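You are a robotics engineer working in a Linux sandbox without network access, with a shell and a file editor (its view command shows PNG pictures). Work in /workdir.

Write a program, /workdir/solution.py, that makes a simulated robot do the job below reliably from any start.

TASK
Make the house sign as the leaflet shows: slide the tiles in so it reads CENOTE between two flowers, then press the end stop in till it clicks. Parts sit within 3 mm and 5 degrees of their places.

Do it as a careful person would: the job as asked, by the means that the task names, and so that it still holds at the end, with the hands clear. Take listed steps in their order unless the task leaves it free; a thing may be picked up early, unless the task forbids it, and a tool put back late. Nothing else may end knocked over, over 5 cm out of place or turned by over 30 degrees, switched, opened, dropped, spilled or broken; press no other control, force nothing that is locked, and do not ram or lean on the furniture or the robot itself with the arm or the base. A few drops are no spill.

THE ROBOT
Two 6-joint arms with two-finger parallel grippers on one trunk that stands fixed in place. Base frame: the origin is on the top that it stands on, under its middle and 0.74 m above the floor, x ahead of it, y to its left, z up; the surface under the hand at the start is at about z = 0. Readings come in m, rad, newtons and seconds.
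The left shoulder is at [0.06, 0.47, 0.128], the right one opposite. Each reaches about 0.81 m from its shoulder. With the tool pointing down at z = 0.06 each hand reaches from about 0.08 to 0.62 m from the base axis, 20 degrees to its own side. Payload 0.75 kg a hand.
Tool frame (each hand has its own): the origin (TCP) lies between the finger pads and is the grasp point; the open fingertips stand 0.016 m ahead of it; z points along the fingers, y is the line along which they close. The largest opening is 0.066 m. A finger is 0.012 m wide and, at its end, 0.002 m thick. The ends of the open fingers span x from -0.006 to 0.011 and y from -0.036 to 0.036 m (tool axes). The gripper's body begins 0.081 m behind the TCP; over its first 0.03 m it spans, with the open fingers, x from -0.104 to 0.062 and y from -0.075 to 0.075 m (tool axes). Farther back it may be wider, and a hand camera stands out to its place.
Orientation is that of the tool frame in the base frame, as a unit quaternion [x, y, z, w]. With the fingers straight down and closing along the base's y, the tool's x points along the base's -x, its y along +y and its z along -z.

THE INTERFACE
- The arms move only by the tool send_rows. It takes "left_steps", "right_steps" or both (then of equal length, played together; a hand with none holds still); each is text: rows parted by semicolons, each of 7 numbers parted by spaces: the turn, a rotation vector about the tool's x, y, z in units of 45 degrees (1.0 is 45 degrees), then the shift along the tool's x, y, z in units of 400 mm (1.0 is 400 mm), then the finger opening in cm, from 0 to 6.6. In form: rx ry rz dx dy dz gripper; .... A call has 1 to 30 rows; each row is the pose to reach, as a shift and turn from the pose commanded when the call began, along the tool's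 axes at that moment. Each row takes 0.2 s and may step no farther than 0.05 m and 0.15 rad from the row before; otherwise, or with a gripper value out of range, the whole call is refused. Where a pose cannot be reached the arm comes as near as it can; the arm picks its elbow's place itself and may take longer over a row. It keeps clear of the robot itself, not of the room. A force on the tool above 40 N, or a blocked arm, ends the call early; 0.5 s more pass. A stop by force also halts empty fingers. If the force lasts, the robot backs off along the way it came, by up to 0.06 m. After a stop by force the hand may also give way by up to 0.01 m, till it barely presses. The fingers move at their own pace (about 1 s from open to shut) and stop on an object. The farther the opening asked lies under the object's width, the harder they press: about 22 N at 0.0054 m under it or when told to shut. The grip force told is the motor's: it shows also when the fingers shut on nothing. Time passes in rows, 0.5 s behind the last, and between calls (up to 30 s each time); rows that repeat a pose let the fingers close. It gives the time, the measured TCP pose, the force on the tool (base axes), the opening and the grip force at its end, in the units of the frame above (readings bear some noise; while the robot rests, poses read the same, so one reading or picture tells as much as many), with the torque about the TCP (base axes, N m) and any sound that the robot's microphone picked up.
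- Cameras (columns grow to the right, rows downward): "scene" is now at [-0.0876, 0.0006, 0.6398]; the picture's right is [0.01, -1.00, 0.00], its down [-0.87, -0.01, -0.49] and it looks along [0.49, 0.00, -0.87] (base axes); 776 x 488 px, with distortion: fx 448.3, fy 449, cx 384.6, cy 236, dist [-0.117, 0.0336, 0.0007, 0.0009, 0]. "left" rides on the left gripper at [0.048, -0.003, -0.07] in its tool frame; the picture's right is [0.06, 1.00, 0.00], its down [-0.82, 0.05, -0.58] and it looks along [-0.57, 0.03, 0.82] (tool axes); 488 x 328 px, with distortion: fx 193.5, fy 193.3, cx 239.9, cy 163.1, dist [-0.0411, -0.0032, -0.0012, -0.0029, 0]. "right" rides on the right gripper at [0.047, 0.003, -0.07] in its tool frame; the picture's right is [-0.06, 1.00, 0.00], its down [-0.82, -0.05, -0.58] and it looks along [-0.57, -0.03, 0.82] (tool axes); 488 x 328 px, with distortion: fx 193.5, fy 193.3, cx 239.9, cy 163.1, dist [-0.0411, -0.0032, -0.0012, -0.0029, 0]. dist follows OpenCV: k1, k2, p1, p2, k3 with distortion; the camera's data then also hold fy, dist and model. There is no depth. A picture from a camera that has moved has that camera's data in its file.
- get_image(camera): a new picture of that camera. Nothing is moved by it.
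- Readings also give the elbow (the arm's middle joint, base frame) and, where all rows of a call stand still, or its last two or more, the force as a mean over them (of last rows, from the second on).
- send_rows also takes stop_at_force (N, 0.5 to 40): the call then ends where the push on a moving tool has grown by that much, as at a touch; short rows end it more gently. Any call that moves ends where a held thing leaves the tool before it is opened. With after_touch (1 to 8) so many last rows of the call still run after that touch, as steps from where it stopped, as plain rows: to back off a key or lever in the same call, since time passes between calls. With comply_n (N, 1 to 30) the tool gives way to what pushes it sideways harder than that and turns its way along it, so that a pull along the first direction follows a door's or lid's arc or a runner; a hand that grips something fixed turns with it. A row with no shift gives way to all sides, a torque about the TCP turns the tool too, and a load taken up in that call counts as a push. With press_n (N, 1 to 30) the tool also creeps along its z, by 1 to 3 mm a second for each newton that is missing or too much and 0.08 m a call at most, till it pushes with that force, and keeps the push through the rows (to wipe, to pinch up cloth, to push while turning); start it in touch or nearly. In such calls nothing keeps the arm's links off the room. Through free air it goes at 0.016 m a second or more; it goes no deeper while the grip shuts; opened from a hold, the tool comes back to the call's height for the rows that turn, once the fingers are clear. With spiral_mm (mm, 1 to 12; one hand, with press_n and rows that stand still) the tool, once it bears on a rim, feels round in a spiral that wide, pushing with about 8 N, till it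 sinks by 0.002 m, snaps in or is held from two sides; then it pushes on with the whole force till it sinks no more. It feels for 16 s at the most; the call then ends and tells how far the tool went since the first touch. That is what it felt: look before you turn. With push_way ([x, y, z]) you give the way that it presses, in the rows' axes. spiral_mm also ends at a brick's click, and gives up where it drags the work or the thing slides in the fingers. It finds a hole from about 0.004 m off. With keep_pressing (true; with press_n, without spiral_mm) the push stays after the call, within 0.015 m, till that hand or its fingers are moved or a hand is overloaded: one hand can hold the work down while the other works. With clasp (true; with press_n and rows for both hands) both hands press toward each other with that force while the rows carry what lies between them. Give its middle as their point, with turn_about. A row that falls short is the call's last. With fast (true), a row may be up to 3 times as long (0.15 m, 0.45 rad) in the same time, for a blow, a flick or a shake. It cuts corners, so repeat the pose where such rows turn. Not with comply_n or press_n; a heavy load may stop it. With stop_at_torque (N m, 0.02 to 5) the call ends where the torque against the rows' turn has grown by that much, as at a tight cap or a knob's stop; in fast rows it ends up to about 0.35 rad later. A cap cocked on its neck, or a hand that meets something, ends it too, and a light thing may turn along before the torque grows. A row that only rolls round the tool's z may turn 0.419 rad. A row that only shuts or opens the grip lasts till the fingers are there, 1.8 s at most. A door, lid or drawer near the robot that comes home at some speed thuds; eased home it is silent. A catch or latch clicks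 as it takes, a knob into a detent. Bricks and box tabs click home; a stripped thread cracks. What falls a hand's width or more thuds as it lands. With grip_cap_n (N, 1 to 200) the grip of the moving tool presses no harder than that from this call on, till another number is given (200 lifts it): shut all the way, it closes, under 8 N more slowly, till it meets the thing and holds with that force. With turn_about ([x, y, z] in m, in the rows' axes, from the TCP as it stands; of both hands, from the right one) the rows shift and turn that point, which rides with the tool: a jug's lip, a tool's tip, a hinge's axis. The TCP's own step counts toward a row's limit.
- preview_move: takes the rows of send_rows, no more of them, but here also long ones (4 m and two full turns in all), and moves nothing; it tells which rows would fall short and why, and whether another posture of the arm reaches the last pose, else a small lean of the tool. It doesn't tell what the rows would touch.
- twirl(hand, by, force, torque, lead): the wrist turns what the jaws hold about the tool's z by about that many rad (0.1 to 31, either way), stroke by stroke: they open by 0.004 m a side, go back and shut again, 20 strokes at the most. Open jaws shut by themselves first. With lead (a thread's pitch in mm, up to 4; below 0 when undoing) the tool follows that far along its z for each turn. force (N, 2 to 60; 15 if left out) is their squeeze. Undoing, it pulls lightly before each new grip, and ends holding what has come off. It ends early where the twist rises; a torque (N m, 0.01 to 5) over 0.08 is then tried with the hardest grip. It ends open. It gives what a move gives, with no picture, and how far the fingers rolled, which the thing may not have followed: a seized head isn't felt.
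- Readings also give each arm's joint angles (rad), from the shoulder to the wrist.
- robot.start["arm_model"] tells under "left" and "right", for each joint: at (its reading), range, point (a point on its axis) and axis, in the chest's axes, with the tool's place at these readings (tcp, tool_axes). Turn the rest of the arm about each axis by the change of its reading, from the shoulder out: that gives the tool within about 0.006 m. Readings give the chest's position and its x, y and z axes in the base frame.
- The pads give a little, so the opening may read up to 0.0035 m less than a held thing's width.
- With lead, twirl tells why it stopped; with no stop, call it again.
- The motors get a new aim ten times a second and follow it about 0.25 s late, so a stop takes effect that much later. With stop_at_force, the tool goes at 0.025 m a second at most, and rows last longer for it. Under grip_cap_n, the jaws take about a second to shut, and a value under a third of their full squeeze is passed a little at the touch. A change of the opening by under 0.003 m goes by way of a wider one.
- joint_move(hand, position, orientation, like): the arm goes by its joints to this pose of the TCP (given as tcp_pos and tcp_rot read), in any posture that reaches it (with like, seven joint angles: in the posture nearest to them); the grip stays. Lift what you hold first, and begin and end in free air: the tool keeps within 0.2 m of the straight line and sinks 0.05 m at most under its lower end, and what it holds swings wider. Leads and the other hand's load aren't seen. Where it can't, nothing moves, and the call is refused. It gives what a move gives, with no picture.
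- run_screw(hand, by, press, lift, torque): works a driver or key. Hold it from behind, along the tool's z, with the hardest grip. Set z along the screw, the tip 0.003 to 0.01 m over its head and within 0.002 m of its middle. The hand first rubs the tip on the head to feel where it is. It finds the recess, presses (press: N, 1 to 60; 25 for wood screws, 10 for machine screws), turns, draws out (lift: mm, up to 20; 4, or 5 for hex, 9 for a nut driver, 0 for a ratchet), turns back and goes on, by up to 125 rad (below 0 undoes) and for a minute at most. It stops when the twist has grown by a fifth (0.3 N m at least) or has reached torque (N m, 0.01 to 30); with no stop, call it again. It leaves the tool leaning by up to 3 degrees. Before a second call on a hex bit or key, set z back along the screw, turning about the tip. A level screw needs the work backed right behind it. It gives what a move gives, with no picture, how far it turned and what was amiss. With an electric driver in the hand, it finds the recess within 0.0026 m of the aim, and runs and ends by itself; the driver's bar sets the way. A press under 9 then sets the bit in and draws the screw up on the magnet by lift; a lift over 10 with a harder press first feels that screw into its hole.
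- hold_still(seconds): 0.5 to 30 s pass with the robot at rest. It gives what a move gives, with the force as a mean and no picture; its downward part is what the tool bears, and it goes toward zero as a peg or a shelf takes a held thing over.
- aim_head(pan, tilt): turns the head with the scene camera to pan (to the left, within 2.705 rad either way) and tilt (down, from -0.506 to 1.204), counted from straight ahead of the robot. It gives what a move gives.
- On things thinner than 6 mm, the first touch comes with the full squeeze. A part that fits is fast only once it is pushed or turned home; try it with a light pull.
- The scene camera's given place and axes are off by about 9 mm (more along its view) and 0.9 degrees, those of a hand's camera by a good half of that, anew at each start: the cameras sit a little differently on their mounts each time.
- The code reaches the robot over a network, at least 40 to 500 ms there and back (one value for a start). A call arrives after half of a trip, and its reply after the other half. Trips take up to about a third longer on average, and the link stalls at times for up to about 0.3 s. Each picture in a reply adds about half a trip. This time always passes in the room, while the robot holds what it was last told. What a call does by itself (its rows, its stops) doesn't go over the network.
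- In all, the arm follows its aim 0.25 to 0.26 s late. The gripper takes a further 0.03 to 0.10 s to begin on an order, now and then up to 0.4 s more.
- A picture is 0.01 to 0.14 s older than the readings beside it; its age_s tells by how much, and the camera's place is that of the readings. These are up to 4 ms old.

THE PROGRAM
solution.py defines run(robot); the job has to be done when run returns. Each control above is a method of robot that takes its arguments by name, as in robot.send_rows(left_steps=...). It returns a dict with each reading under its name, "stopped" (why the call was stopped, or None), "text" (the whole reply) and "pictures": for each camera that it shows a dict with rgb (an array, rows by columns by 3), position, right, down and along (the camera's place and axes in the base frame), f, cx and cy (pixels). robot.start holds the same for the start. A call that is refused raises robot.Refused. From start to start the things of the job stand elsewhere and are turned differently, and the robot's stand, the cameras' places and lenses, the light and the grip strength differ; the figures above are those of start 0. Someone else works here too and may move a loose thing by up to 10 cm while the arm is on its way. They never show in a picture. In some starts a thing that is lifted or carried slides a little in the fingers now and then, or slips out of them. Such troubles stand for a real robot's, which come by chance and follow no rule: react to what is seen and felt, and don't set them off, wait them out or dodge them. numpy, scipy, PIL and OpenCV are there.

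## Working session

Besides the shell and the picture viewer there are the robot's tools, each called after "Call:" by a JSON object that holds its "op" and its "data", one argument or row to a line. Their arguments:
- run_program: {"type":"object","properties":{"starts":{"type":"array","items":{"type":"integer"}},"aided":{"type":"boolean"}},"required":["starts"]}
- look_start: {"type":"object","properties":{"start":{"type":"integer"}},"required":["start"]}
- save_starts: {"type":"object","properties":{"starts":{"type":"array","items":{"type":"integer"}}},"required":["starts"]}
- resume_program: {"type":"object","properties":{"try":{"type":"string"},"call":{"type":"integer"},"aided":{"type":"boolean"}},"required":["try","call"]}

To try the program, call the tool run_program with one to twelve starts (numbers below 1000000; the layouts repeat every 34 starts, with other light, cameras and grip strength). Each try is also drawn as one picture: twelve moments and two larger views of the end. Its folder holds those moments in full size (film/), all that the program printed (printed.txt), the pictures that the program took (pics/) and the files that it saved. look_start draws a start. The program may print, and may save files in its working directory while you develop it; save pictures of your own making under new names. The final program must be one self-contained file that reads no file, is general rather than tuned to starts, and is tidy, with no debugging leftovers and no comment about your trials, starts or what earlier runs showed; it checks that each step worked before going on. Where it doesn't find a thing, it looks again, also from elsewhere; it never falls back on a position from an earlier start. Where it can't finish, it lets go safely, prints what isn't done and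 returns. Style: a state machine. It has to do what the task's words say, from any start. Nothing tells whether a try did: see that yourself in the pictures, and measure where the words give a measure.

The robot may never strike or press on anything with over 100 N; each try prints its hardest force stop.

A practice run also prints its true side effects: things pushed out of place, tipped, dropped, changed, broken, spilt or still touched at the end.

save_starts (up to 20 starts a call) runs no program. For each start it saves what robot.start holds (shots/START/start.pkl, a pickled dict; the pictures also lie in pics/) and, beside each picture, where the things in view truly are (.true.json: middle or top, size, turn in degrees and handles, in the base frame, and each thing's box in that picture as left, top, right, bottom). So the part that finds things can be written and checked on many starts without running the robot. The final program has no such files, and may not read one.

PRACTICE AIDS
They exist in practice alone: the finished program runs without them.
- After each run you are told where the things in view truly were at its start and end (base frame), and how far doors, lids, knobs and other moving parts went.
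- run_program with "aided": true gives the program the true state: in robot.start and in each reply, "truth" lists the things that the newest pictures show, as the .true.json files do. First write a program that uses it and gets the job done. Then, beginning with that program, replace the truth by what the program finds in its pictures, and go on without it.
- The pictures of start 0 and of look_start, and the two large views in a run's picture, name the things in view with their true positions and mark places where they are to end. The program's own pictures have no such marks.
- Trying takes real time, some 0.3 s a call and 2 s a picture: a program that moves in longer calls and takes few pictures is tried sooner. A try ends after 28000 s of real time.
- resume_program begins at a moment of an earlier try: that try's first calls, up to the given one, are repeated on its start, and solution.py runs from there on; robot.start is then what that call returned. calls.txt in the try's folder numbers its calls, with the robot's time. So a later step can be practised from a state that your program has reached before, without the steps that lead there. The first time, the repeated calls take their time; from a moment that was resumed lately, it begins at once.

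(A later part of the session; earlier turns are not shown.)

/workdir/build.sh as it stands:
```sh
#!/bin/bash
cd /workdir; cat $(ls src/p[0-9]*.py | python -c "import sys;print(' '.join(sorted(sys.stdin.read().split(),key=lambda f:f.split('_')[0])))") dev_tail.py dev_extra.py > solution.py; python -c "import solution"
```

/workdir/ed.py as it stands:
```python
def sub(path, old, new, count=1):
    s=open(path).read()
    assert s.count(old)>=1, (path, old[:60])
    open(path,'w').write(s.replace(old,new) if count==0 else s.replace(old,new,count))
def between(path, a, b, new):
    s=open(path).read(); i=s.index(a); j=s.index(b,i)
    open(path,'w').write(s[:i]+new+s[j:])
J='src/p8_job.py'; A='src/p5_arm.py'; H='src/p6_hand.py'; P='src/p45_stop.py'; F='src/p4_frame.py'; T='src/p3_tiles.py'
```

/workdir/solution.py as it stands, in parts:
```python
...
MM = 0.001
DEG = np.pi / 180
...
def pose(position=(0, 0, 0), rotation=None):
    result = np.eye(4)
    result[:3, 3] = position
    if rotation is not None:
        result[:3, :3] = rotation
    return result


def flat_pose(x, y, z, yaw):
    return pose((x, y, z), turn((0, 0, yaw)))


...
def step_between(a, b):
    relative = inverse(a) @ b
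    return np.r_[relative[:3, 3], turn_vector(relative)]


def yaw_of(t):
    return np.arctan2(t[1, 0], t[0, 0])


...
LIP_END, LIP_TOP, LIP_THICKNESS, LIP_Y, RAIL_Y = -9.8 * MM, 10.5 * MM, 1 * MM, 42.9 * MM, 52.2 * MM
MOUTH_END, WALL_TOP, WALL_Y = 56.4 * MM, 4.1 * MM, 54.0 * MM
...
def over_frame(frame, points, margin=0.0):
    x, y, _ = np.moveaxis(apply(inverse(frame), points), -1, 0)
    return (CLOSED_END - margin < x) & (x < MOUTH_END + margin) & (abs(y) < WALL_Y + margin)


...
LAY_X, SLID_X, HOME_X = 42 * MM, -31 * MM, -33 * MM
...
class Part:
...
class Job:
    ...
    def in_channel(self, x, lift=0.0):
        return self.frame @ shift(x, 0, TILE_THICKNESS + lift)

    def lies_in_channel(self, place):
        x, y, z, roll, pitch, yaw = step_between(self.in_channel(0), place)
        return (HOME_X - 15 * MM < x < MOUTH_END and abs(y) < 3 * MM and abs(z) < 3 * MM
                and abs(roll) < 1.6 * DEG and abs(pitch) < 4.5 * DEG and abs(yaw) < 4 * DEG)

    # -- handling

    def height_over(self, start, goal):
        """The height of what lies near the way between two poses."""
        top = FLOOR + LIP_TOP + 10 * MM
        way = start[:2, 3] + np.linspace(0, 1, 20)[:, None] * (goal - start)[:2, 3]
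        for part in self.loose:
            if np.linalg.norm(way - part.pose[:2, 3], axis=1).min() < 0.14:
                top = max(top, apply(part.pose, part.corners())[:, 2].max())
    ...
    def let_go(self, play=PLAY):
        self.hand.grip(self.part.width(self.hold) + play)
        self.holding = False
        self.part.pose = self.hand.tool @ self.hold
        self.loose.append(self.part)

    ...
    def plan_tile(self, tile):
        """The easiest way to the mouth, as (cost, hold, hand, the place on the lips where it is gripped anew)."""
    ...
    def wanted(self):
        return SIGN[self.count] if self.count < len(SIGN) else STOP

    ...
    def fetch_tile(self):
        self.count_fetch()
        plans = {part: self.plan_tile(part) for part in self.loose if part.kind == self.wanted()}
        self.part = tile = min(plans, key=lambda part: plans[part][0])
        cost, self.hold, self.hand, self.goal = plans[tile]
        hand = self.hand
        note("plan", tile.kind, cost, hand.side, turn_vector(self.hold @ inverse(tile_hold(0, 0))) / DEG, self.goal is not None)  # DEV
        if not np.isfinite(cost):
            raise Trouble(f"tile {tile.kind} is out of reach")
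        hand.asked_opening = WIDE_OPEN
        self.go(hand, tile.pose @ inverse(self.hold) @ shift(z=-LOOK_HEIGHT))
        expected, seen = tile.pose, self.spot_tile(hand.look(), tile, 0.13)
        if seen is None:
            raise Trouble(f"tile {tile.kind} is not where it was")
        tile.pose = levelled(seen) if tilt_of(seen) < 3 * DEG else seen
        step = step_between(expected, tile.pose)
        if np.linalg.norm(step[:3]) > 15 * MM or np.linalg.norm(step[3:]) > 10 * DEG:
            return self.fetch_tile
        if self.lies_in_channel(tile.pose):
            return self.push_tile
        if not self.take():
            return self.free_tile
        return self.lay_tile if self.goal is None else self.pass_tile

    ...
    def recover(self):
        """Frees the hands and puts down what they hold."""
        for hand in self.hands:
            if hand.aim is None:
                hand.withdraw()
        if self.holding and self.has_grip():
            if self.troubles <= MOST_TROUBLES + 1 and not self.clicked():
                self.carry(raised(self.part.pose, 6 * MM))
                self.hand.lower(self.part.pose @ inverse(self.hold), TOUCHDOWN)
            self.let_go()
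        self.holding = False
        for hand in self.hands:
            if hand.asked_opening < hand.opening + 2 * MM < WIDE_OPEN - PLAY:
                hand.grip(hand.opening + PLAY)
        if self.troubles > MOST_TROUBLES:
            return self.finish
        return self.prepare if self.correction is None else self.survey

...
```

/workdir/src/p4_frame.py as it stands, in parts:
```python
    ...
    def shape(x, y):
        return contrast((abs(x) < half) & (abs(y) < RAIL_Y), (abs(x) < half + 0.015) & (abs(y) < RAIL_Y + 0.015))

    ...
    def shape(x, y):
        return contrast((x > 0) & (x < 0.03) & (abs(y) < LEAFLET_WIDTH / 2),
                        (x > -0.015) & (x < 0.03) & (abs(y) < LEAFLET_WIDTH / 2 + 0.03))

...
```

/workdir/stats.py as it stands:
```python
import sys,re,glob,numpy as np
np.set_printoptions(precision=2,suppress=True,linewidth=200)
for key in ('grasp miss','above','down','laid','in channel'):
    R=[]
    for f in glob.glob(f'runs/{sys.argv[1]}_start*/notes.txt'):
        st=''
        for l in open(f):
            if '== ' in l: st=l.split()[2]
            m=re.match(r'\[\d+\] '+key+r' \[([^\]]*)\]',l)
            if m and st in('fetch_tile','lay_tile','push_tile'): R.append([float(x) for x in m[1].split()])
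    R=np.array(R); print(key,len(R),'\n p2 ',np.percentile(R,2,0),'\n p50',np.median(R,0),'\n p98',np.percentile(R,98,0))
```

Call:
{"op": "run_program", "data": {
  "starts": [29,63,49,51,56,59,61,62,64,65,66,67],
  "aided": true
}}

```text
start 29: the program ran to its end; ended at 642 s after 295 calls; force stops 0; side effects: none; picture: runs/018_start29/film.png
truly, at the start (base frame, m): iron sign frame middle [0.142, -0.173, 0.01], turned -94.0 degrees; flower tile middle [0.302, -0.255, 0.016], turned -88.0 degrees; letter tile middle [0.3, -0.039, 0.016], turned -84.0 degrees; letter tile middle [0.305, -0.43, 0.016], turned 90.0 degrees; letter tile middle [0.303, 0.124, 0.016], turned -93.0 degrees; letter tile middle [0.305, -0.19, 0.016], turned -90.0 degrees; letter tile middle [0.3, 0.036, 0.016], turned 86.0 degrees; letter tile middle [0.305, -0.11, 0.016], turned -90.0 degrees; flower tile middle [0.313, -0.353, 0.016], turned -90.0 degrees; end stop middle [0.246, -0.487, 0.014], turned -64.0 degrees; leaflet middle [0.532, -0.237, 0.133], turned -87.0 degrees
truly, at the end (base frame, m): iron sign frame middle [0.144, -0.168, 0.01], turned -94.0 degrees; flower tile middle [0.121, -0.305, 0.014], turned -94.0 degrees; letter tile middle [0.143, -0.018, 0.014], turned -94.0 degrees; letter tile middle [0.125, -0.257, 0.014], turned -94.0 degrees; letter tile middle [0.136, -0.113, 0.014], turned -94.0 degrees; letter tile middle [0.132, -0.161, 0.014], turned -94.0 degrees; letter tile middle [0.128, -0.209, 0.014], turned -94.0 degrees; letter tile middle [0.139, -0.065, 0.014], turned -94.0 degrees; flower tile middle [0.147, 0.03, 0.014], turned -94.0 degrees; end stop middle [0.118, -0.338, 0.015], turned -94.0 degrees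; leaflet middle [0.532, -0.237, 0.133], turned -87.0 degrees
Done: the sign reads CENOTE between two flowers and the end stop has clicked home.

start 63: the program ran to its end; ended at 686 s after 304 calls; force stops 0; side effects: none; picture: runs/018_start63/film.png
truly, at the start (base frame, m): iron sign frame middle [0.142, -0.173, 0.01], turned -94.0 degrees; flower tile middle [0.302, -0.255, 0.016], turned -88.0 degrees; letter tile middle [0.3, -0.039, 0.016], turned -84.0 degrees; letter tile middle [0.305, -0.43, 0.016], turned 90.0 degrees; letter tile middle [0.303, 0.124, 0.016], turned -93.0 degrees; letter tile middle [0.305, -0.19, 0.016], turned -90.0 degrees; letter tile middle [0.3, 0.036, 0.016], turned 86.0 degrees; letter tile middle [0.305, -0.11, 0.016], turned -90.0 degrees; flower tile middle [0.313, -0.353, 0.016], turned -90.0 degrees; end stop middle [0.246, -0.487, 0.014], turned -64.0 degrees; leaflet middle [0.532, -0.237, 0.133], turned -87.0 degrees
truly, at the end (base frame, m): iron sign frame middle [0.143, -0.17, 0.01], turned -94.0 degrees; flower tile middle [0.12, -0.307, 0.014], turned -95.0 degrees; letter tile middle [0.142, -0.02, 0.014], turned -95.0 degrees; letter tile middle [0.123, -0.259, 0.014], turned -95.0 degrees; letter tile middle [0.134, -0.115, 0.014], turned -95.0 degrees; letter tile middle [0.131, -0.163, 0.014], turned -95.0 degrees; letter tile middle [0.127, -0.211, 0.014], turned -95.0 degrees; letter tile middle [0.138, -0.068, 0.014], turned -95.0 degrees; flower tile middle [0.145, 0.028, 0.014], turned -95.0 degrees; end stop middle [0.118, -0.34, 0.015], turned -94.0 degrees; leaflet middle [0.532, -0.237, 0.133], turned -87.0 degrees
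lay_tile: the right arm stopped short (stopped in row 13 (right hand): the held thing left the tool; the commanded pose is now the measured one)
lay_tile: the right arm stopped short (stopped in row 15 (right hand): the held thing left the tool; the commanded pose is now the measured one)
Done: the sign reads CENOTE between two flowers and the end stop has clicked home.

start 49: the program ran to its end; ended at 553 s after 291 calls; force stops 0; side effects: none; picture: runs/018_start49/film.png
truly, at the start (base frame, m): iron sign frame middle [0.235, -0.177, 0.01], turned 100.0 degrees; flower tile middle [0.405, -0.27, 0.016], turned -90.0 degrees; letter tile middle [0.409, -0.034, 0.016], turned -89.0 degrees; letter tile middle [0.408, -0.424, 0.016], turned 87.0 degrees; letter tile middle [0.276, 0.176, 0.004], turned -71.0 degrees; letter tile middle [0.412, -0.185, 0.016], turned -88.0 degrees; letter tile middle [0.41, 0.072, 0.016], turned 89.0 degrees; letter tile middle [0.405, -0.11, 0.016], turned -90.0 degrees; flower tile middle [0.404, -0.336, 0.016], turned -87.0 degrees; end stop middle [0.341, -0.49, 0.013], turned 105.0 degrees; leaflet middle [0.628, -0.106, 0.133], turned -87.0 degrees
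truly, at the end (base frame, m): iron sign frame middle [0.235, -0.177, 0.01], turned 100.0 degrees; flower tile middle [0.224, -0.039, 0.014], turned 100.0 degrees; letter tile middle [0.272, -0.323, 0.014], turned 100.0 degrees; letter tile middle [0.265, -0.275, 0.014], turned 100.0 degrees; letter tile middle [0.257, -0.228, 0.014], turned 100.0 degrees; letter tile middle [0.249, -0.181, 0.014], turned 100.0 degrees; letter tile middle [0.24, -0.133, 0.014], turned 100.0 degrees; letter tile middle [0.232, -0.086, 0.014], turned 100.0 degrees; flower tile middle [0.28, -0.37, 0.014], turned 100.0 degrees; end stop middle [0.219, -0.006, 0.015], turned 100.0 degrees
Done: the sign reads CENOTE between two flowers and the end stop has clicked home.

start 51: the program ran to its end; ended at 678 s after 335 calls; force stops 0; side effects: none; picture: runs/018_start51/film.png
truly, at the start (base frame, m): iron sign frame middle [0.168, -0.013, 0.01], turned -101.0 degrees; flower tile middle [0.358, -0.131, 0.016], turned -86.0 degrees; letter tile middle [0.353, 0.119, 0.016], turned -89.0 degrees; letter tile middle [0.355, -0.28, 0.016], turned 90.0 degrees; letter tile middle [0.251, 0.327, 0.004], turned -105.0 degrees; letter tile middle [0.357, -0.057, 0.016], turned -95.0 degrees; letter tile middle [0.356, 0.206, 0.016], turned 93.0 degrees; letter tile middle [0.351, 0.039, 0.016], turned -85.0 degrees; flower tile middle [0.358, -0.208, 0.016], turned -89.0 degrees; end stop middle [0.324, -0.359, 0.007], turned -108.0 degrees; leaflet middle [0.554, 0.107, 0.133], turned -92.0 degrees
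truly, at the end (base frame, m): iron sign frame middle [0.168, -0.012, 0.01], turned -101.0 degrees; flower tile middle [0.131, -0.145, 0.014], turned -101.0 degrees; letter tile middle [0.183, 0.138, 0.014], turned -101.0 degrees; letter tile middle [0.175, 0.091, 0.014], turned -101.0 degrees; letter tile middle [0.166, 0.044, 0.014], turned -101.0 degrees; letter tile middle [0.158, -0.004, 0.014], turned -101.0 degrees; letter tile middle [0.149, -0.051, 0.014], turned -101.0 degrees; letter tile middle [0.14, -0.098, 0.014], turned -101.0 degrees; flower tile middle [0.192, 0.185, 0.014], turned -101.0 degrees; end stop middle [0.125, -0.178, 0.015], turned 79.0 degrees
Done: the sign reads CENOTE between two flowers and the end stop has clicked home.

start 56: the program ran to its end; ended at 609 s after 336 calls; force stops 0; side effects: none; picture: runs/018_start56/film.png
truly, at the start (base frame, m): iron sign frame middle [0.187, -0.08, 0.01], turned -103.0 degrees; flower tile middle [0.397, -0.163, 0.012], turned -84.0 degrees; letter tile middle [0.454, 0.06, 0.016], turned -95.0 degrees; letter tile middle [0.516, -0.328, 0.012], turned 76.0 degrees; letter tile middle [0.341, 0.292, 0.004], turned -123.0 degrees; letter tile middle [0.455, -0.09, 0.016], turned -90.0 degrees; letter tile middle [0.477, 0.17, 0.015], turned 93.0 degrees; letter tile middle [0.457, -0.021, 0.016], turned -87.0 degrees; flower tile middle [0.459, -0.233, 0.016], turned -92.0 degrees; end stop middle [0.349, -0.412, 0.007], turned -55.0 degrees; leaflet middle [0.659, 0.083, 0.133], turned -88.0 degrees
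truly, at the end (base frame, m): iron sign frame middle [0.187, -0.079, 0.01], turned -103.0 degrees; flower tile middle [0.145, -0.211, 0.014], turned -103.0 degrees; letter tile middle [0.208, 0.07, 0.014], turned -103.0 degrees; letter tile middle [0.198, 0.023, 0.014], turned -103.0 degrees; letter tile middle [0.187, -0.024, 0.014], turned -103.0 degrees; letter tile middle [0.177, -0.07, 0.014], turned -103.0 degrees; letter tile middle [0.166, -0.117, 0.014], turned -103.0 degrees; letter tile middle [0.156, -0.164, 0.014], turned -103.0 degrees; flower tile middle [0.219, 0.117, 0.014], turned -103.0 degrees; end stop middle [0.137, -0.243, 0.015], turned 77.0 degrees
Done: the sign reads CENOTE between two flowers and the end stop has clicked home.

start 59: the program ran to its end; ended at 789 s after 407 calls; force stops 0; side effects: none; picture: runs/018_start59/film.png
truly, at the start (base frame, m): iron sign frame middle [0.161, -0.096, 0.01], turned 93.0 degrees; flower tile middle [0.429, -0.207, 0.015], turned -90.0 degrees; letter tile middle [0.405, 0.023, 0.016], turned -90.0 degrees; letter tile middle [0.405, -0.38, 0.016], turned 90.0 degrees; letter tile middle [0.531, 0.063, 0.004], turned -89.0 degrees; letter tile middle [0.402, -0.142, 0.016], turned -92.0 degrees; letter tile middle [0.405, 0.1, 0.016], turned 90.0 degrees; letter tile middle [0.403, -0.045, 0.016], turned -88.0 degrees; flower tile middle [0.462, -0.301, 0.012], turned -84.0 degrees; end stop middle [0.244, -0.386, 0.007], turned 62.0 degrees; leaflet middle [0.639, -0.193, 0.133], turned -89.0 degrees
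truly, at the end (base frame, m): iron sign frame middle [0.161, -0.096, 0.01], turned 93.0 degrees; flower tile middle [0.185, -0.293, 0.014], turned 93.0 degrees; letter tile middle [0.182, -0.245, 0.014], turned 93.0 degrees; letter tile middle [0.18, -0.197, 0.014], turned 93.0 degrees; letter tile middle [0.177, -0.149, 0.014], turned 93.0 degrees; letter tile middle [0.175, -0.101, 0.014], turned 93.0 degrees; letter tile middle [0.172, -0.053, 0.014], turned 93.0 degrees; letter tile middle [0.17, -0.006, 0.014], turned 93.0 degrees; flower tile middle [0.167, 0.042, 0.014], turned 93.0 degrees; end stop middle [0.165, 0.076, 0.015], turned 92.0 degrees
pass_tile: the right arm stopped short (stopped in row 14 (right hand): the held thing left the tool; the commanded pose is now the measured one)
lay_tile: the left arm stopped short (stopped in row 9 (left hand): the held thing left the tool; the commanded pose is now the measured one)
Done: the sign reads CENOTE between two flowers and the end stop has clicked home.

start 61: the program ran to its end; ended at 626 s after 336 calls; force stops 0; side effects: none; picture: runs/018_start61/film.png
truly, at the start (base frame, m): iron sign frame middle [0.223, -0.077, 0.01], turned 99.0 degrees; flower tile middle [0.454, -0.178, 0.016], turned -94.0 degrees; letter tile middle [0.452, 0.057, 0.016], turned -90.0 degrees; letter tile middle [0.398, -0.317, 0.012], turned 91.0 degrees; letter tile middle [0.347, 0.224, 0.004], turned -86.0 degrees; letter tile middle [0.451, -0.082, 0.016], turned -88.0 degrees; letter tile middle [0.492, 0.184, 0.016], turned 88.0 degrees; letter tile middle [0.455, -0.01, 0.016], turned -90.0 degrees; flower tile middle [0.455, -0.25, 0.016], turned -90.0 degrees; end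 stop middle [0.398, -0.42, 0.013], turned -72.0 degrees; leaflet middle [0.677, -0.026, 0.133], turned -95.0 degrees
truly, at the end (base frame, m): iron sign frame middle [0.223, -0.076, 0.01], turned 99.0 degrees; flower tile middle [0.215, 0.062, 0.014], turned 99.0 degrees; letter tile middle [0.258, -0.223, 0.014], turned 99.0 degrees; letter tile middle [0.223, 0.015, 0.014], turned 99.0 degrees; letter tile middle [0.244, -0.128, 0.014], turned 99.0 degrees; letter tile middle [0.237, -0.08, 0.014], turned 99.0 degrees; letter tile middle [0.23, -0.033, 0.014], turned 99.0 degrees; letter tile middle [0.251, -0.175, 0.014], turned 99.0 degrees; flower tile middle [0.265, -0.27, 0.014], turned 99.0 degrees; end stop middle [0.21, 0.095, 0.015], turned 99.0 degrees
Done: the sign reads CENOTE between two flowers and the end stop has clicked home.

start 62: the program ran to its end; ended at 744 s after 388 calls; force stops 0; side effects: none; picture: runs/018_start62/film.png
truly, at the start (base frame, m): iron sign frame middle [0.205, 0.156, 0.01], turned 77.0 degrees; flower tile middle [0.402, -0.115, 0.016], turned -96.0 degrees; letter tile middle [0.404, 0.105, 0.016], turned -89.0 degrees; letter tile middle [0.398, -0.274, 0.016], turned 93.0 degrees; letter tile middle [0.52, 0.237, 0.004], turned -98.0 degrees; letter tile middle [0.411, -0.036, 0.016], turned -95.0 degrees; letter tile middle [0.403, 0.193, 0.016], turned 86.0 degrees; letter tile middle [0.399, 0.035, 0.016], turned -92.0 degrees; flower tile middle [0.396, -0.193, 0.016], turned -90.0 degrees; end stop middle [0.311, -0.392, 0.013], turned -102.0 degrees; leaflet middle [0.586, -0.086, 0.133], turned -87.0 degrees
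truly, at the end (base frame, m): iron sign frame middle [0.205, 0.156, 0.01], turned 77.0 degrees; flower tile middle [0.249, 0.287, 0.014], turned 77.0 degrees; letter tile middle [0.183, 0.007, 0.014], turned 77.0 degrees; letter tile middle [0.238, 0.24, 0.014], turned 77.0 degrees; letter tile middle [0.205, 0.1, 0.014], turned 77.0 degrees; letter tile middle [0.216, 0.147, 0.014], turned 77.0 degrees; letter tile middle [0.227, 0.194, 0.014], turned 77.0 degrees; letter tile middle [0.194, 0.053, 0.014], turned 77.0 degrees; flower tile middle [0.172, -0.04, 0.014], turned 77.0 degrees; end stop middle [0.256, 0.319, 0.015], turned -103.0 degrees
lay_tile: the left arm stopped short (stopped in row 14 (left hand): the held thing left the tool; the commanded pose is now the measured one)
rest_stop: the right arm stopped short (stopped in row 9 (right hand): the held thing left the tool; the commanded pose is now the measured one)
Done: the sign reads CENOTE between two flowers and the end stop has clicked home.

start 64: the program ran to its end; ended at 710 s after 348 calls; force stops 0; side effects: none; picture: runs/018_start64/film.png
truly, at the start (base frame, m): iron sign frame middle [0.194, 0.002, 0.01], turned -93.0 degrees; flower tile middle [0.405, -0.12, 0.016], turned -90.0 degrees; letter tile middle [0.405, 0.12, 0.016], turned -90.0 degrees; letter tile middle [0.406, -0.27, 0.016], turned 91.0 degrees; letter tile middle [0.405, 0.277, 0.016], turned -81.0 degrees; letter tile middle [0.365, -0.043, 0.015], turned -89.0 degrees; letter tile middle [0.405, 0.2, 0.016], turned 90.0 degrees; letter tile middle [0.413, 0.027, 0.016], turned -91.0 degrees; flower tile middle [0.402, -0.196, 0.016], turned -95.0 degrees; end stop middle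 [0.307, -0.358, 0.007], turned 108.0 degrees; leaflet middle [0.585, -0.035, 0.133], turned -87.0 degrees
truly, at the end (base frame, m): iron sign frame middle [0.194, 0.002, 0.01], turned -93.0 degrees; flower tile middle [0.192, 0.201, 0.014], turned -93.0 degrees; letter tile middle [0.189, 0.153, 0.014], turned -93.0 degrees; letter tile middle [0.187, 0.105, 0.014], turned -93.0 degrees; letter tile middle [0.184, 0.057, 0.014], turned -93.0 degrees; letter tile middle [0.182, 0.009, 0.014], turned -93.0 degrees; letter tile middle [0.179, -0.039, 0.014], turned -93.0 degrees; letter tile middle [0.177, -0.087, 0.014], turned -93.0 degrees; flower tile middle [0.173, -0.135, 0.014], turned -93.0 degrees; end stop middle [0.172, -0.168, 0.015], turned -93.0 degrees
Done: the sign reads CENOTE between two flowers and the end stop has clicked home.

start 65: the program ran to its end; ended at 613 s after 337 calls; force stops 0; side effects: none; picture: runs/018_start65/film.png
truly, at the start (base frame, m): iron sign frame middle [0.203, 0.064, 0.01], turned 71.0 degrees; flower tile middle [0.409, -0.108, 0.016], turned -89.0 degrees; letter tile middle [0.406, 0.124, 0.016], turned -87.0 degrees; letter tile middle [0.412, -0.268, 0.016], turned 90.0 degrees; letter tile middle [0.405, 0.28, 0.016], turned -90.0 degrees; letter tile middle [0.405, -0.04, 0.016], turned -90.0 degrees; letter tile middle [0.41, 0.203, 0.016], turned 86.0 degrees; letter tile middle [0.405, 0.038, 0.016], turned -87.0 degrees; flower tile middle [0.477, -0.2, 0.011], turned -90.0 degrees; end stop middle [0.226, -0.221, 0.013], turned -176.0 degrees; leaflet middle [0.599, 0.088, 0.133], turned -82.0 degrees
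truly, at the end (base frame, m): iron sign frame middle [0.203, 0.063, 0.01], turned 71.0 degrees; flower tile middle [0.15, -0.127, 0.014], turned 71.0 degrees; letter tile middle [0.166, -0.082, 0.014], turned 71.0 degrees; letter tile middle [0.246, 0.145, 0.014], turned 71.0 degrees; letter tile middle [0.198, 0.009, 0.014], turned 71.0 degrees; letter tile middle [0.214, 0.054, 0.014], turned 71.0 degrees; letter tile middle [0.23, 0.099, 0.014], turned 71.0 degrees; letter tile middle [0.182, -0.037, 0.014], turned 71.0 degrees; flower tile middle [0.261, 0.19, 0.014], turned 71.0 degrees; end stop middle [0.271, 0.221, 0.015], turned -110.0 degrees
Done: the sign reads CENOTE between two flowers and the end stop has clicked home.

start 66: the program ran to its end; ended at 669 s after 360 calls; force stops 0; side effects: none; picture: runs/018_start66/film.png
truly, at the start (base frame, m): iron sign frame middle [0.197, 0.009, 0.01], turned 79.0 degrees; flower tile middle [0.429, -0.061, 0.015], turned -90.0 degrees; letter tile middle [0.399, 0.178, 0.016], turned -87.0 degrees; letter tile middle [0.405, -0.23, 0.016], turned 90.0 degrees; letter tile middle [0.4, 0.359, 0.016], turned -89.0 degrees; letter tile middle [0.414, 0.025, 0.016], turned -89.0 degrees; letter tile middle [0.405, 0.277, 0.016], turned 84.0 degrees; letter tile middle [0.404, 0.097, 0.016], turned -82.0 degrees; flower tile middle [0.405, -0.15, 0.016], turned -90.0 degrees; end stop middle [0.336, -0.301, 0.013], turned -29.0 degrees; leaflet middle [0.605, 0.114, 0.133], turned -92.0 degrees
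truly, at the end (base frame, m): iron sign frame middle [0.197, 0.009, 0.01], turned 79.0 degrees; flower tile middle [0.237, 0.141, 0.014], turned 79.0 degrees; letter tile middle [0.18, -0.141, 0.014], turned 79.0 degrees; letter tile middle [0.227, 0.094, 0.014], turned 79.0 degrees; letter tile middle [0.199, -0.047, 0.014], turned 79.0 degrees; letter tile middle [0.209, 0.0, 0.014], turned 79.0 degrees; letter tile middle [0.218, 0.047, 0.014], turned 79.0 degrees; letter tile middle [0.19, -0.094, 0.014], turned 79.0 degrees; flower tile middle [0.171, -0.188, 0.014], turned 79.0 degrees; end stop middle [0.243, 0.174, 0.015], turned 79.0 degrees
push_tile: the tile does not lie in the channel
Done: the sign reads CENOTE between two flowers and the end stop has clicked home.

start 67: the program ran to its end; ended at 647 s after 340 calls; force stops 0; side effects: none; picture: runs/018_start67/film.png
truly, at the start (base frame, m): iron sign frame middle [0.21, 0.119, 0.01], turned 78.0 degrees; flower tile middle [0.412, -0.11, 0.016], turned -89.0 degrees; letter tile middle [0.397, 0.136, 0.016], turned -91.0 degrees; letter tile middle [0.413, -0.284, 0.016], turned 91.0 degrees; letter tile middle [0.522, 0.244, 0.004], turned -76.0 degrees; letter tile middle [0.406, -0.035, 0.016], turned -80.0 degrees; letter tile middle [0.406, 0.207, 0.016], turned 90.0 degrees; letter tile middle [0.408, 0.057, 0.016], turned -83.0 degrees; flower tile middle [0.284, -0.252, 0.004], turned -74.0 degrees; end stop middle [0.319, -0.388, 0.013], turned 145.0 degrees; leaflet middle [0.631, -0.052, 0.133], turned -92.0 degrees
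truly, at the end (base frame, m): iron sign frame middle [0.21, 0.118, 0.01], turned 78.0 degrees; flower tile middle [0.251, 0.251, 0.014], turned -102.0 degrees; letter tile middle [0.192, -0.031, 0.014], turned 78.0 degrees; letter tile middle [0.241, 0.204, 0.014], turned 78.0 degrees; letter tile middle [0.212, 0.063, 0.014], turned 78.0 degrees; letter tile middle [0.222, 0.11, 0.014], turned 78.0 degrees; letter tile middle [0.232, 0.157, 0.014], turned 78.0 degrees; letter tile middle [0.202, 0.016, 0.014], turned 78.0 degrees; flower tile middle [0.182, -0.078, 0.014], turned 78.0 degrees; end stop middle [0.257, 0.283, 0.015], turned -102.0 degrees
lay_tile: the left arm stopped short (stopped in row 9 (left hand): the held thing left the tool; the commanded pose is now the measured one)
Done: the sign reads CENOTE between two flowers and the end stop has clicked home.
```

```bash
cd /workdir && grep -B12 -A1 "TROUBLE the tile does not lie" runs/018_start66/notes.txt | sed "s/'//g; s/  */ /g" | cut -c1-150; grep -h "moved frame" runs/018_start{29,63}/notes.txt; python stats.py 018; grep -h "pressed" runs/01[678]*/notes.txt | awk '{print $3, $NF}' | sort | uniq -c; python - <<'E'
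import cv2
im=cv2.imread('/workdir/runs/018_start29/film.png'); print(im.shape); cv2.imwrite('/workdir/v/vw.png',cv2.resize(im,None,fx=1300/im.shape[1],fy=1300/im.shape[1],interpolation=cv2.INTER_AREA))
E
```

```text
[145] down [-0.25 -1.47 0.69 -0.32 0.12 0.18] 5.70
[148] held 0.98 [-0.55 0.61 -0. -1.12 -0.25 0.12]
[148] laid [-0.37 -1.31 0.71 -1.47 -0.01 0.06] tip [42.08 -1.2 1.48]
[148] == slide_tile 3 left 288.80
[149] shove 0.00 0.96 -0.46 [4.2, -5.6, -2.2]
[150] shove 0.33 1.79 -0.42 [1.5, -2.6, -0.8]
[151] shove 0.67 1.74 -0.59 [1.5, -1.0, -1.4]
[152] shove 1.00 2.71 0.18 [-1.4, 0.3, -0.6]
[153] == push_tile 3 left 299.70
[154] frame {rim: (108, 0.96), end: (31, 1.0), slot: (32, 0.88), lip: (78, 0.85)} [-0. -1.26 -0.24 -0.56 -0.22 0.16]
[154] spot N 1.00 0.88 [ 2.55 -0.84 0.34 -1.71 -0.44 0.15]
[154] in channel [-28.45 0.5 0.57 -1.71 -0.44 -0.02]
[154] TROUBLE the tile does not lie in the channel
[154] == recover 3 left 299.70
[40] moved frame [-2.68  0.48 -2.26 -0.27 -0.73  0.08] [0.5, -1.1, 1.9]
[292] moved frame [ 3.71  0.8   0.81 -0.13  0.69 -0.04] [1.0, 10.3, -0.6]
[42] moved frame [-2.06 -0.07 -1.5  -0.19 -0.79  0.11] [-1.1, 0.4, -3.4]
[301] moved frame [ 4.01  0.48  3.65 -0.03  0.95  0.  ] [0.0, -1.3, -1.6]
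grasp miss 187 
 p2  [-1.46 -1.51 -1.27] 
 p50 [-0.03  0.07  0.65] 
 p98 [1.85 1.43 2.81]
above 96 
 p2  [-0.58 -0.69  7.52 -0.19 -0.28 -0.28] 
 p50 [ 0.02  0.02  8.82  0.01 -0.02 -0.03] 
 p98 [ 1.15  0.6  10.3   0.21  0.27  0.29]
down 96 
 p2  [-1.48 -1.34 -0.19 -0.33 -0.35 -0.5 ] 
 p50 [-0.32 -0.15  1.22 -0.04  0.09 -0.02] 
 p98 [0.92 0.67 2.65 0.27 0.47 0.45]
laid 96 
 p2  [-1.57 -1.31 -0.7  -1.13 -0.7  -0.6 ] 
 p50 [-0.37 -0.23  0.89 -0.1   0.   -0.01] 
 p98 [1.21 0.81 2.38 0.71 0.55 0.43]
in channel 109 
 p2  [-33.07  -0.84  -0.83  -1.5   -1.11  -0.66] 
 p50 [-29.81  -0.1    0.17  -0.11   0.11  -0.04] 
 p98 [-14.89   0.66   1.42   0.88   1.52   0.89]
     10 0.00 False
     11 0.00 True
     10 3.00 True
(1000, 1280, 3)
```

View /workdir/v/vw.png

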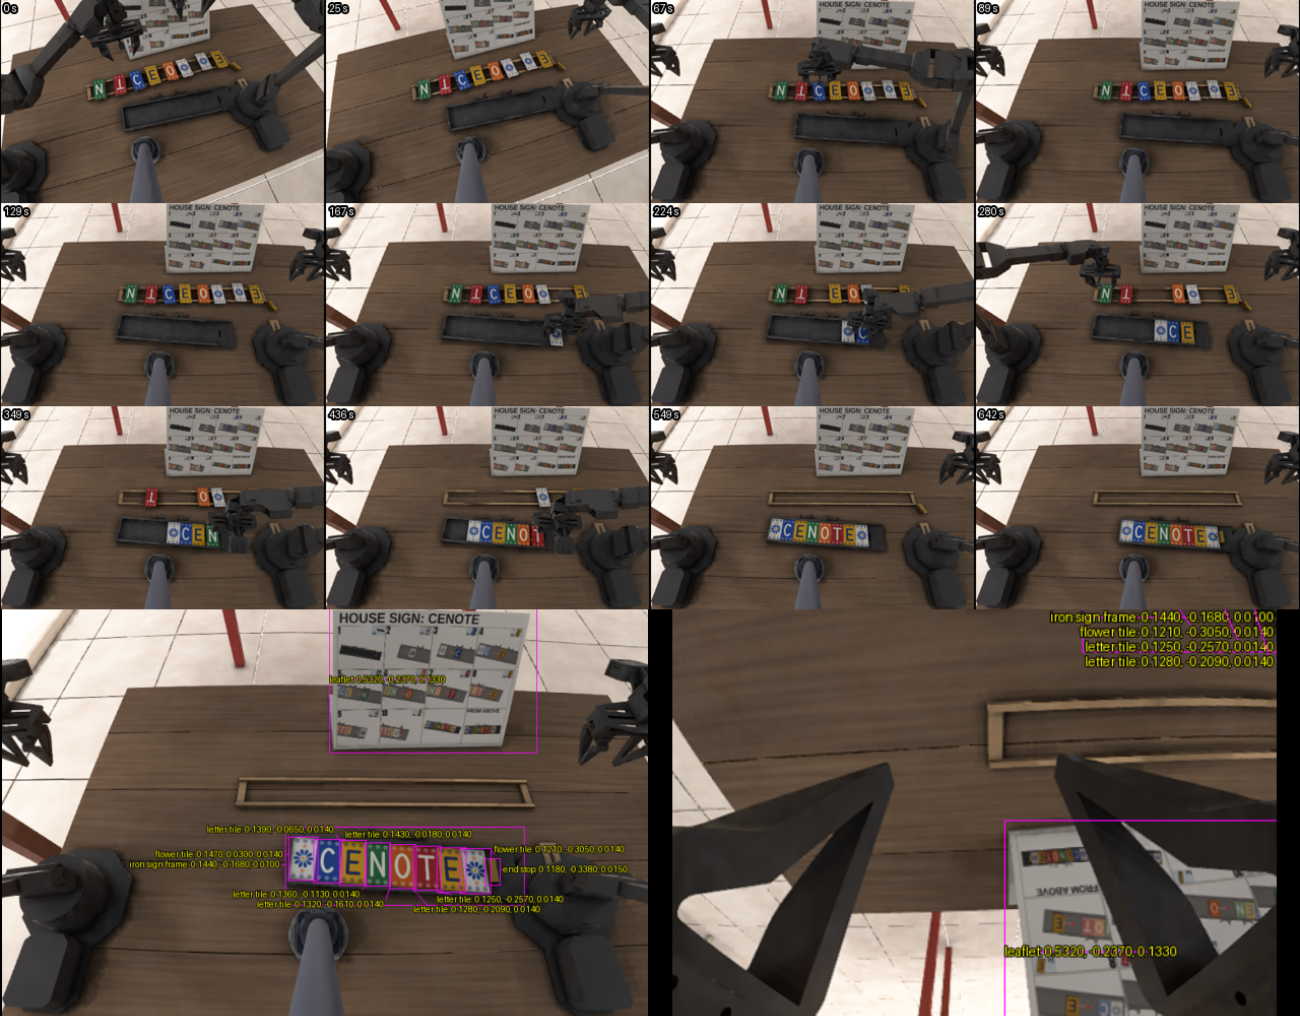

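```bash
cd /workdir && cat > e9.py <<'E'
from ed import *
between(J,"    def lies_in_channel(self, place):","    # -- handling",'''    def lies_in_channel(self, place):
        """Whether a tile lies flat on the floor, the right way up, with no end on a lip or on the mouth's low wall."""
        x, y, z, roll, pitch, yaw = step_between(self.in_channel(0), place)
        most_roll = 3.5 * DEG if x < LIP_END else (1.6 + 0.2 * self.troubles) * DEG
        return (HOME_X - 15 * MM < x < MOUTH_END and abs(y) < 3 * MM and abs(z) < 3 * MM
                and abs(roll) < most_roll and abs(pitch) < 4.5 * DEG and abs(yaw) < 4 * DEG)

''')
sub(J,'''            self.let_go()
        self.holding = False
''','''            self.let_go()
        elif self.holding:
            lost = self.hand.tool @ self.hold
            self.loose.append(Part(self.part.kind, flat_pose(*lost[:2, 3], 0, yaw_of(lost))))
        self.holding = False
''')
sub(J,'''        plans = {part: self.plan_tile(part) for part in self.loose if part.kind == self.wanted()}
''','''        tiles = [part for part in self.loose if part.kind == self.wanted()]
        in_the_way = [part for part in tiles if over_frame(self.frame, part.pose[:3, 3])]
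        plans = {part: self.plan_tile(part) for part in in_the_way or tiles}
''')
E
python e9.py && ./build.sh && cat > final.sh <<'E'
#!/bin/bash
cd /workdir; python - <<'P'
import glob,re
text=''
for f in sorted(glob.glob('src/p[0-9]*.py'),key=lambda f:f.split('_')[0]):
    text+=''.join(l for l in open(f) if '# DEV' not in l).strip('\n')+'\n\n\n'
open('solution.py','w').write(text.rstrip('\n')+'\n')
P
python -c "import solution"; wc solution.py
E
chmod +x final.sh; ./final.sh; grep -n "note(\|DEV\|traceback\|U6" solution.py; python -m pyflakes solution.py 2>&1 | head; python - <<'E'
import re,collections
s=open('/workdir/solution.py').read()
names=set(re.findall(r'def (\w+)',s))|set(re.findall(r'\b([A-Z][A-Z_]{2,})\b',s))|set(re.findall(r'self\.(\w+)',s))
print([n for n in names if len(re.findall(r'\b'+n+r'\b',s))<2])
print(collections.Counter(len(l)//10*10 for l in s.split('\n') if len(l)>110))
E
```

```text
 1821 11417 90572 solution.py
python3.13: No module named pyflakes
['TM_CCORR', 'TERM_CRITERIA_COUNT', 'BORDER_CONSTANT', 'skew', 'rays']
Counter({110: 61, 120: 22, 130: 6})
```

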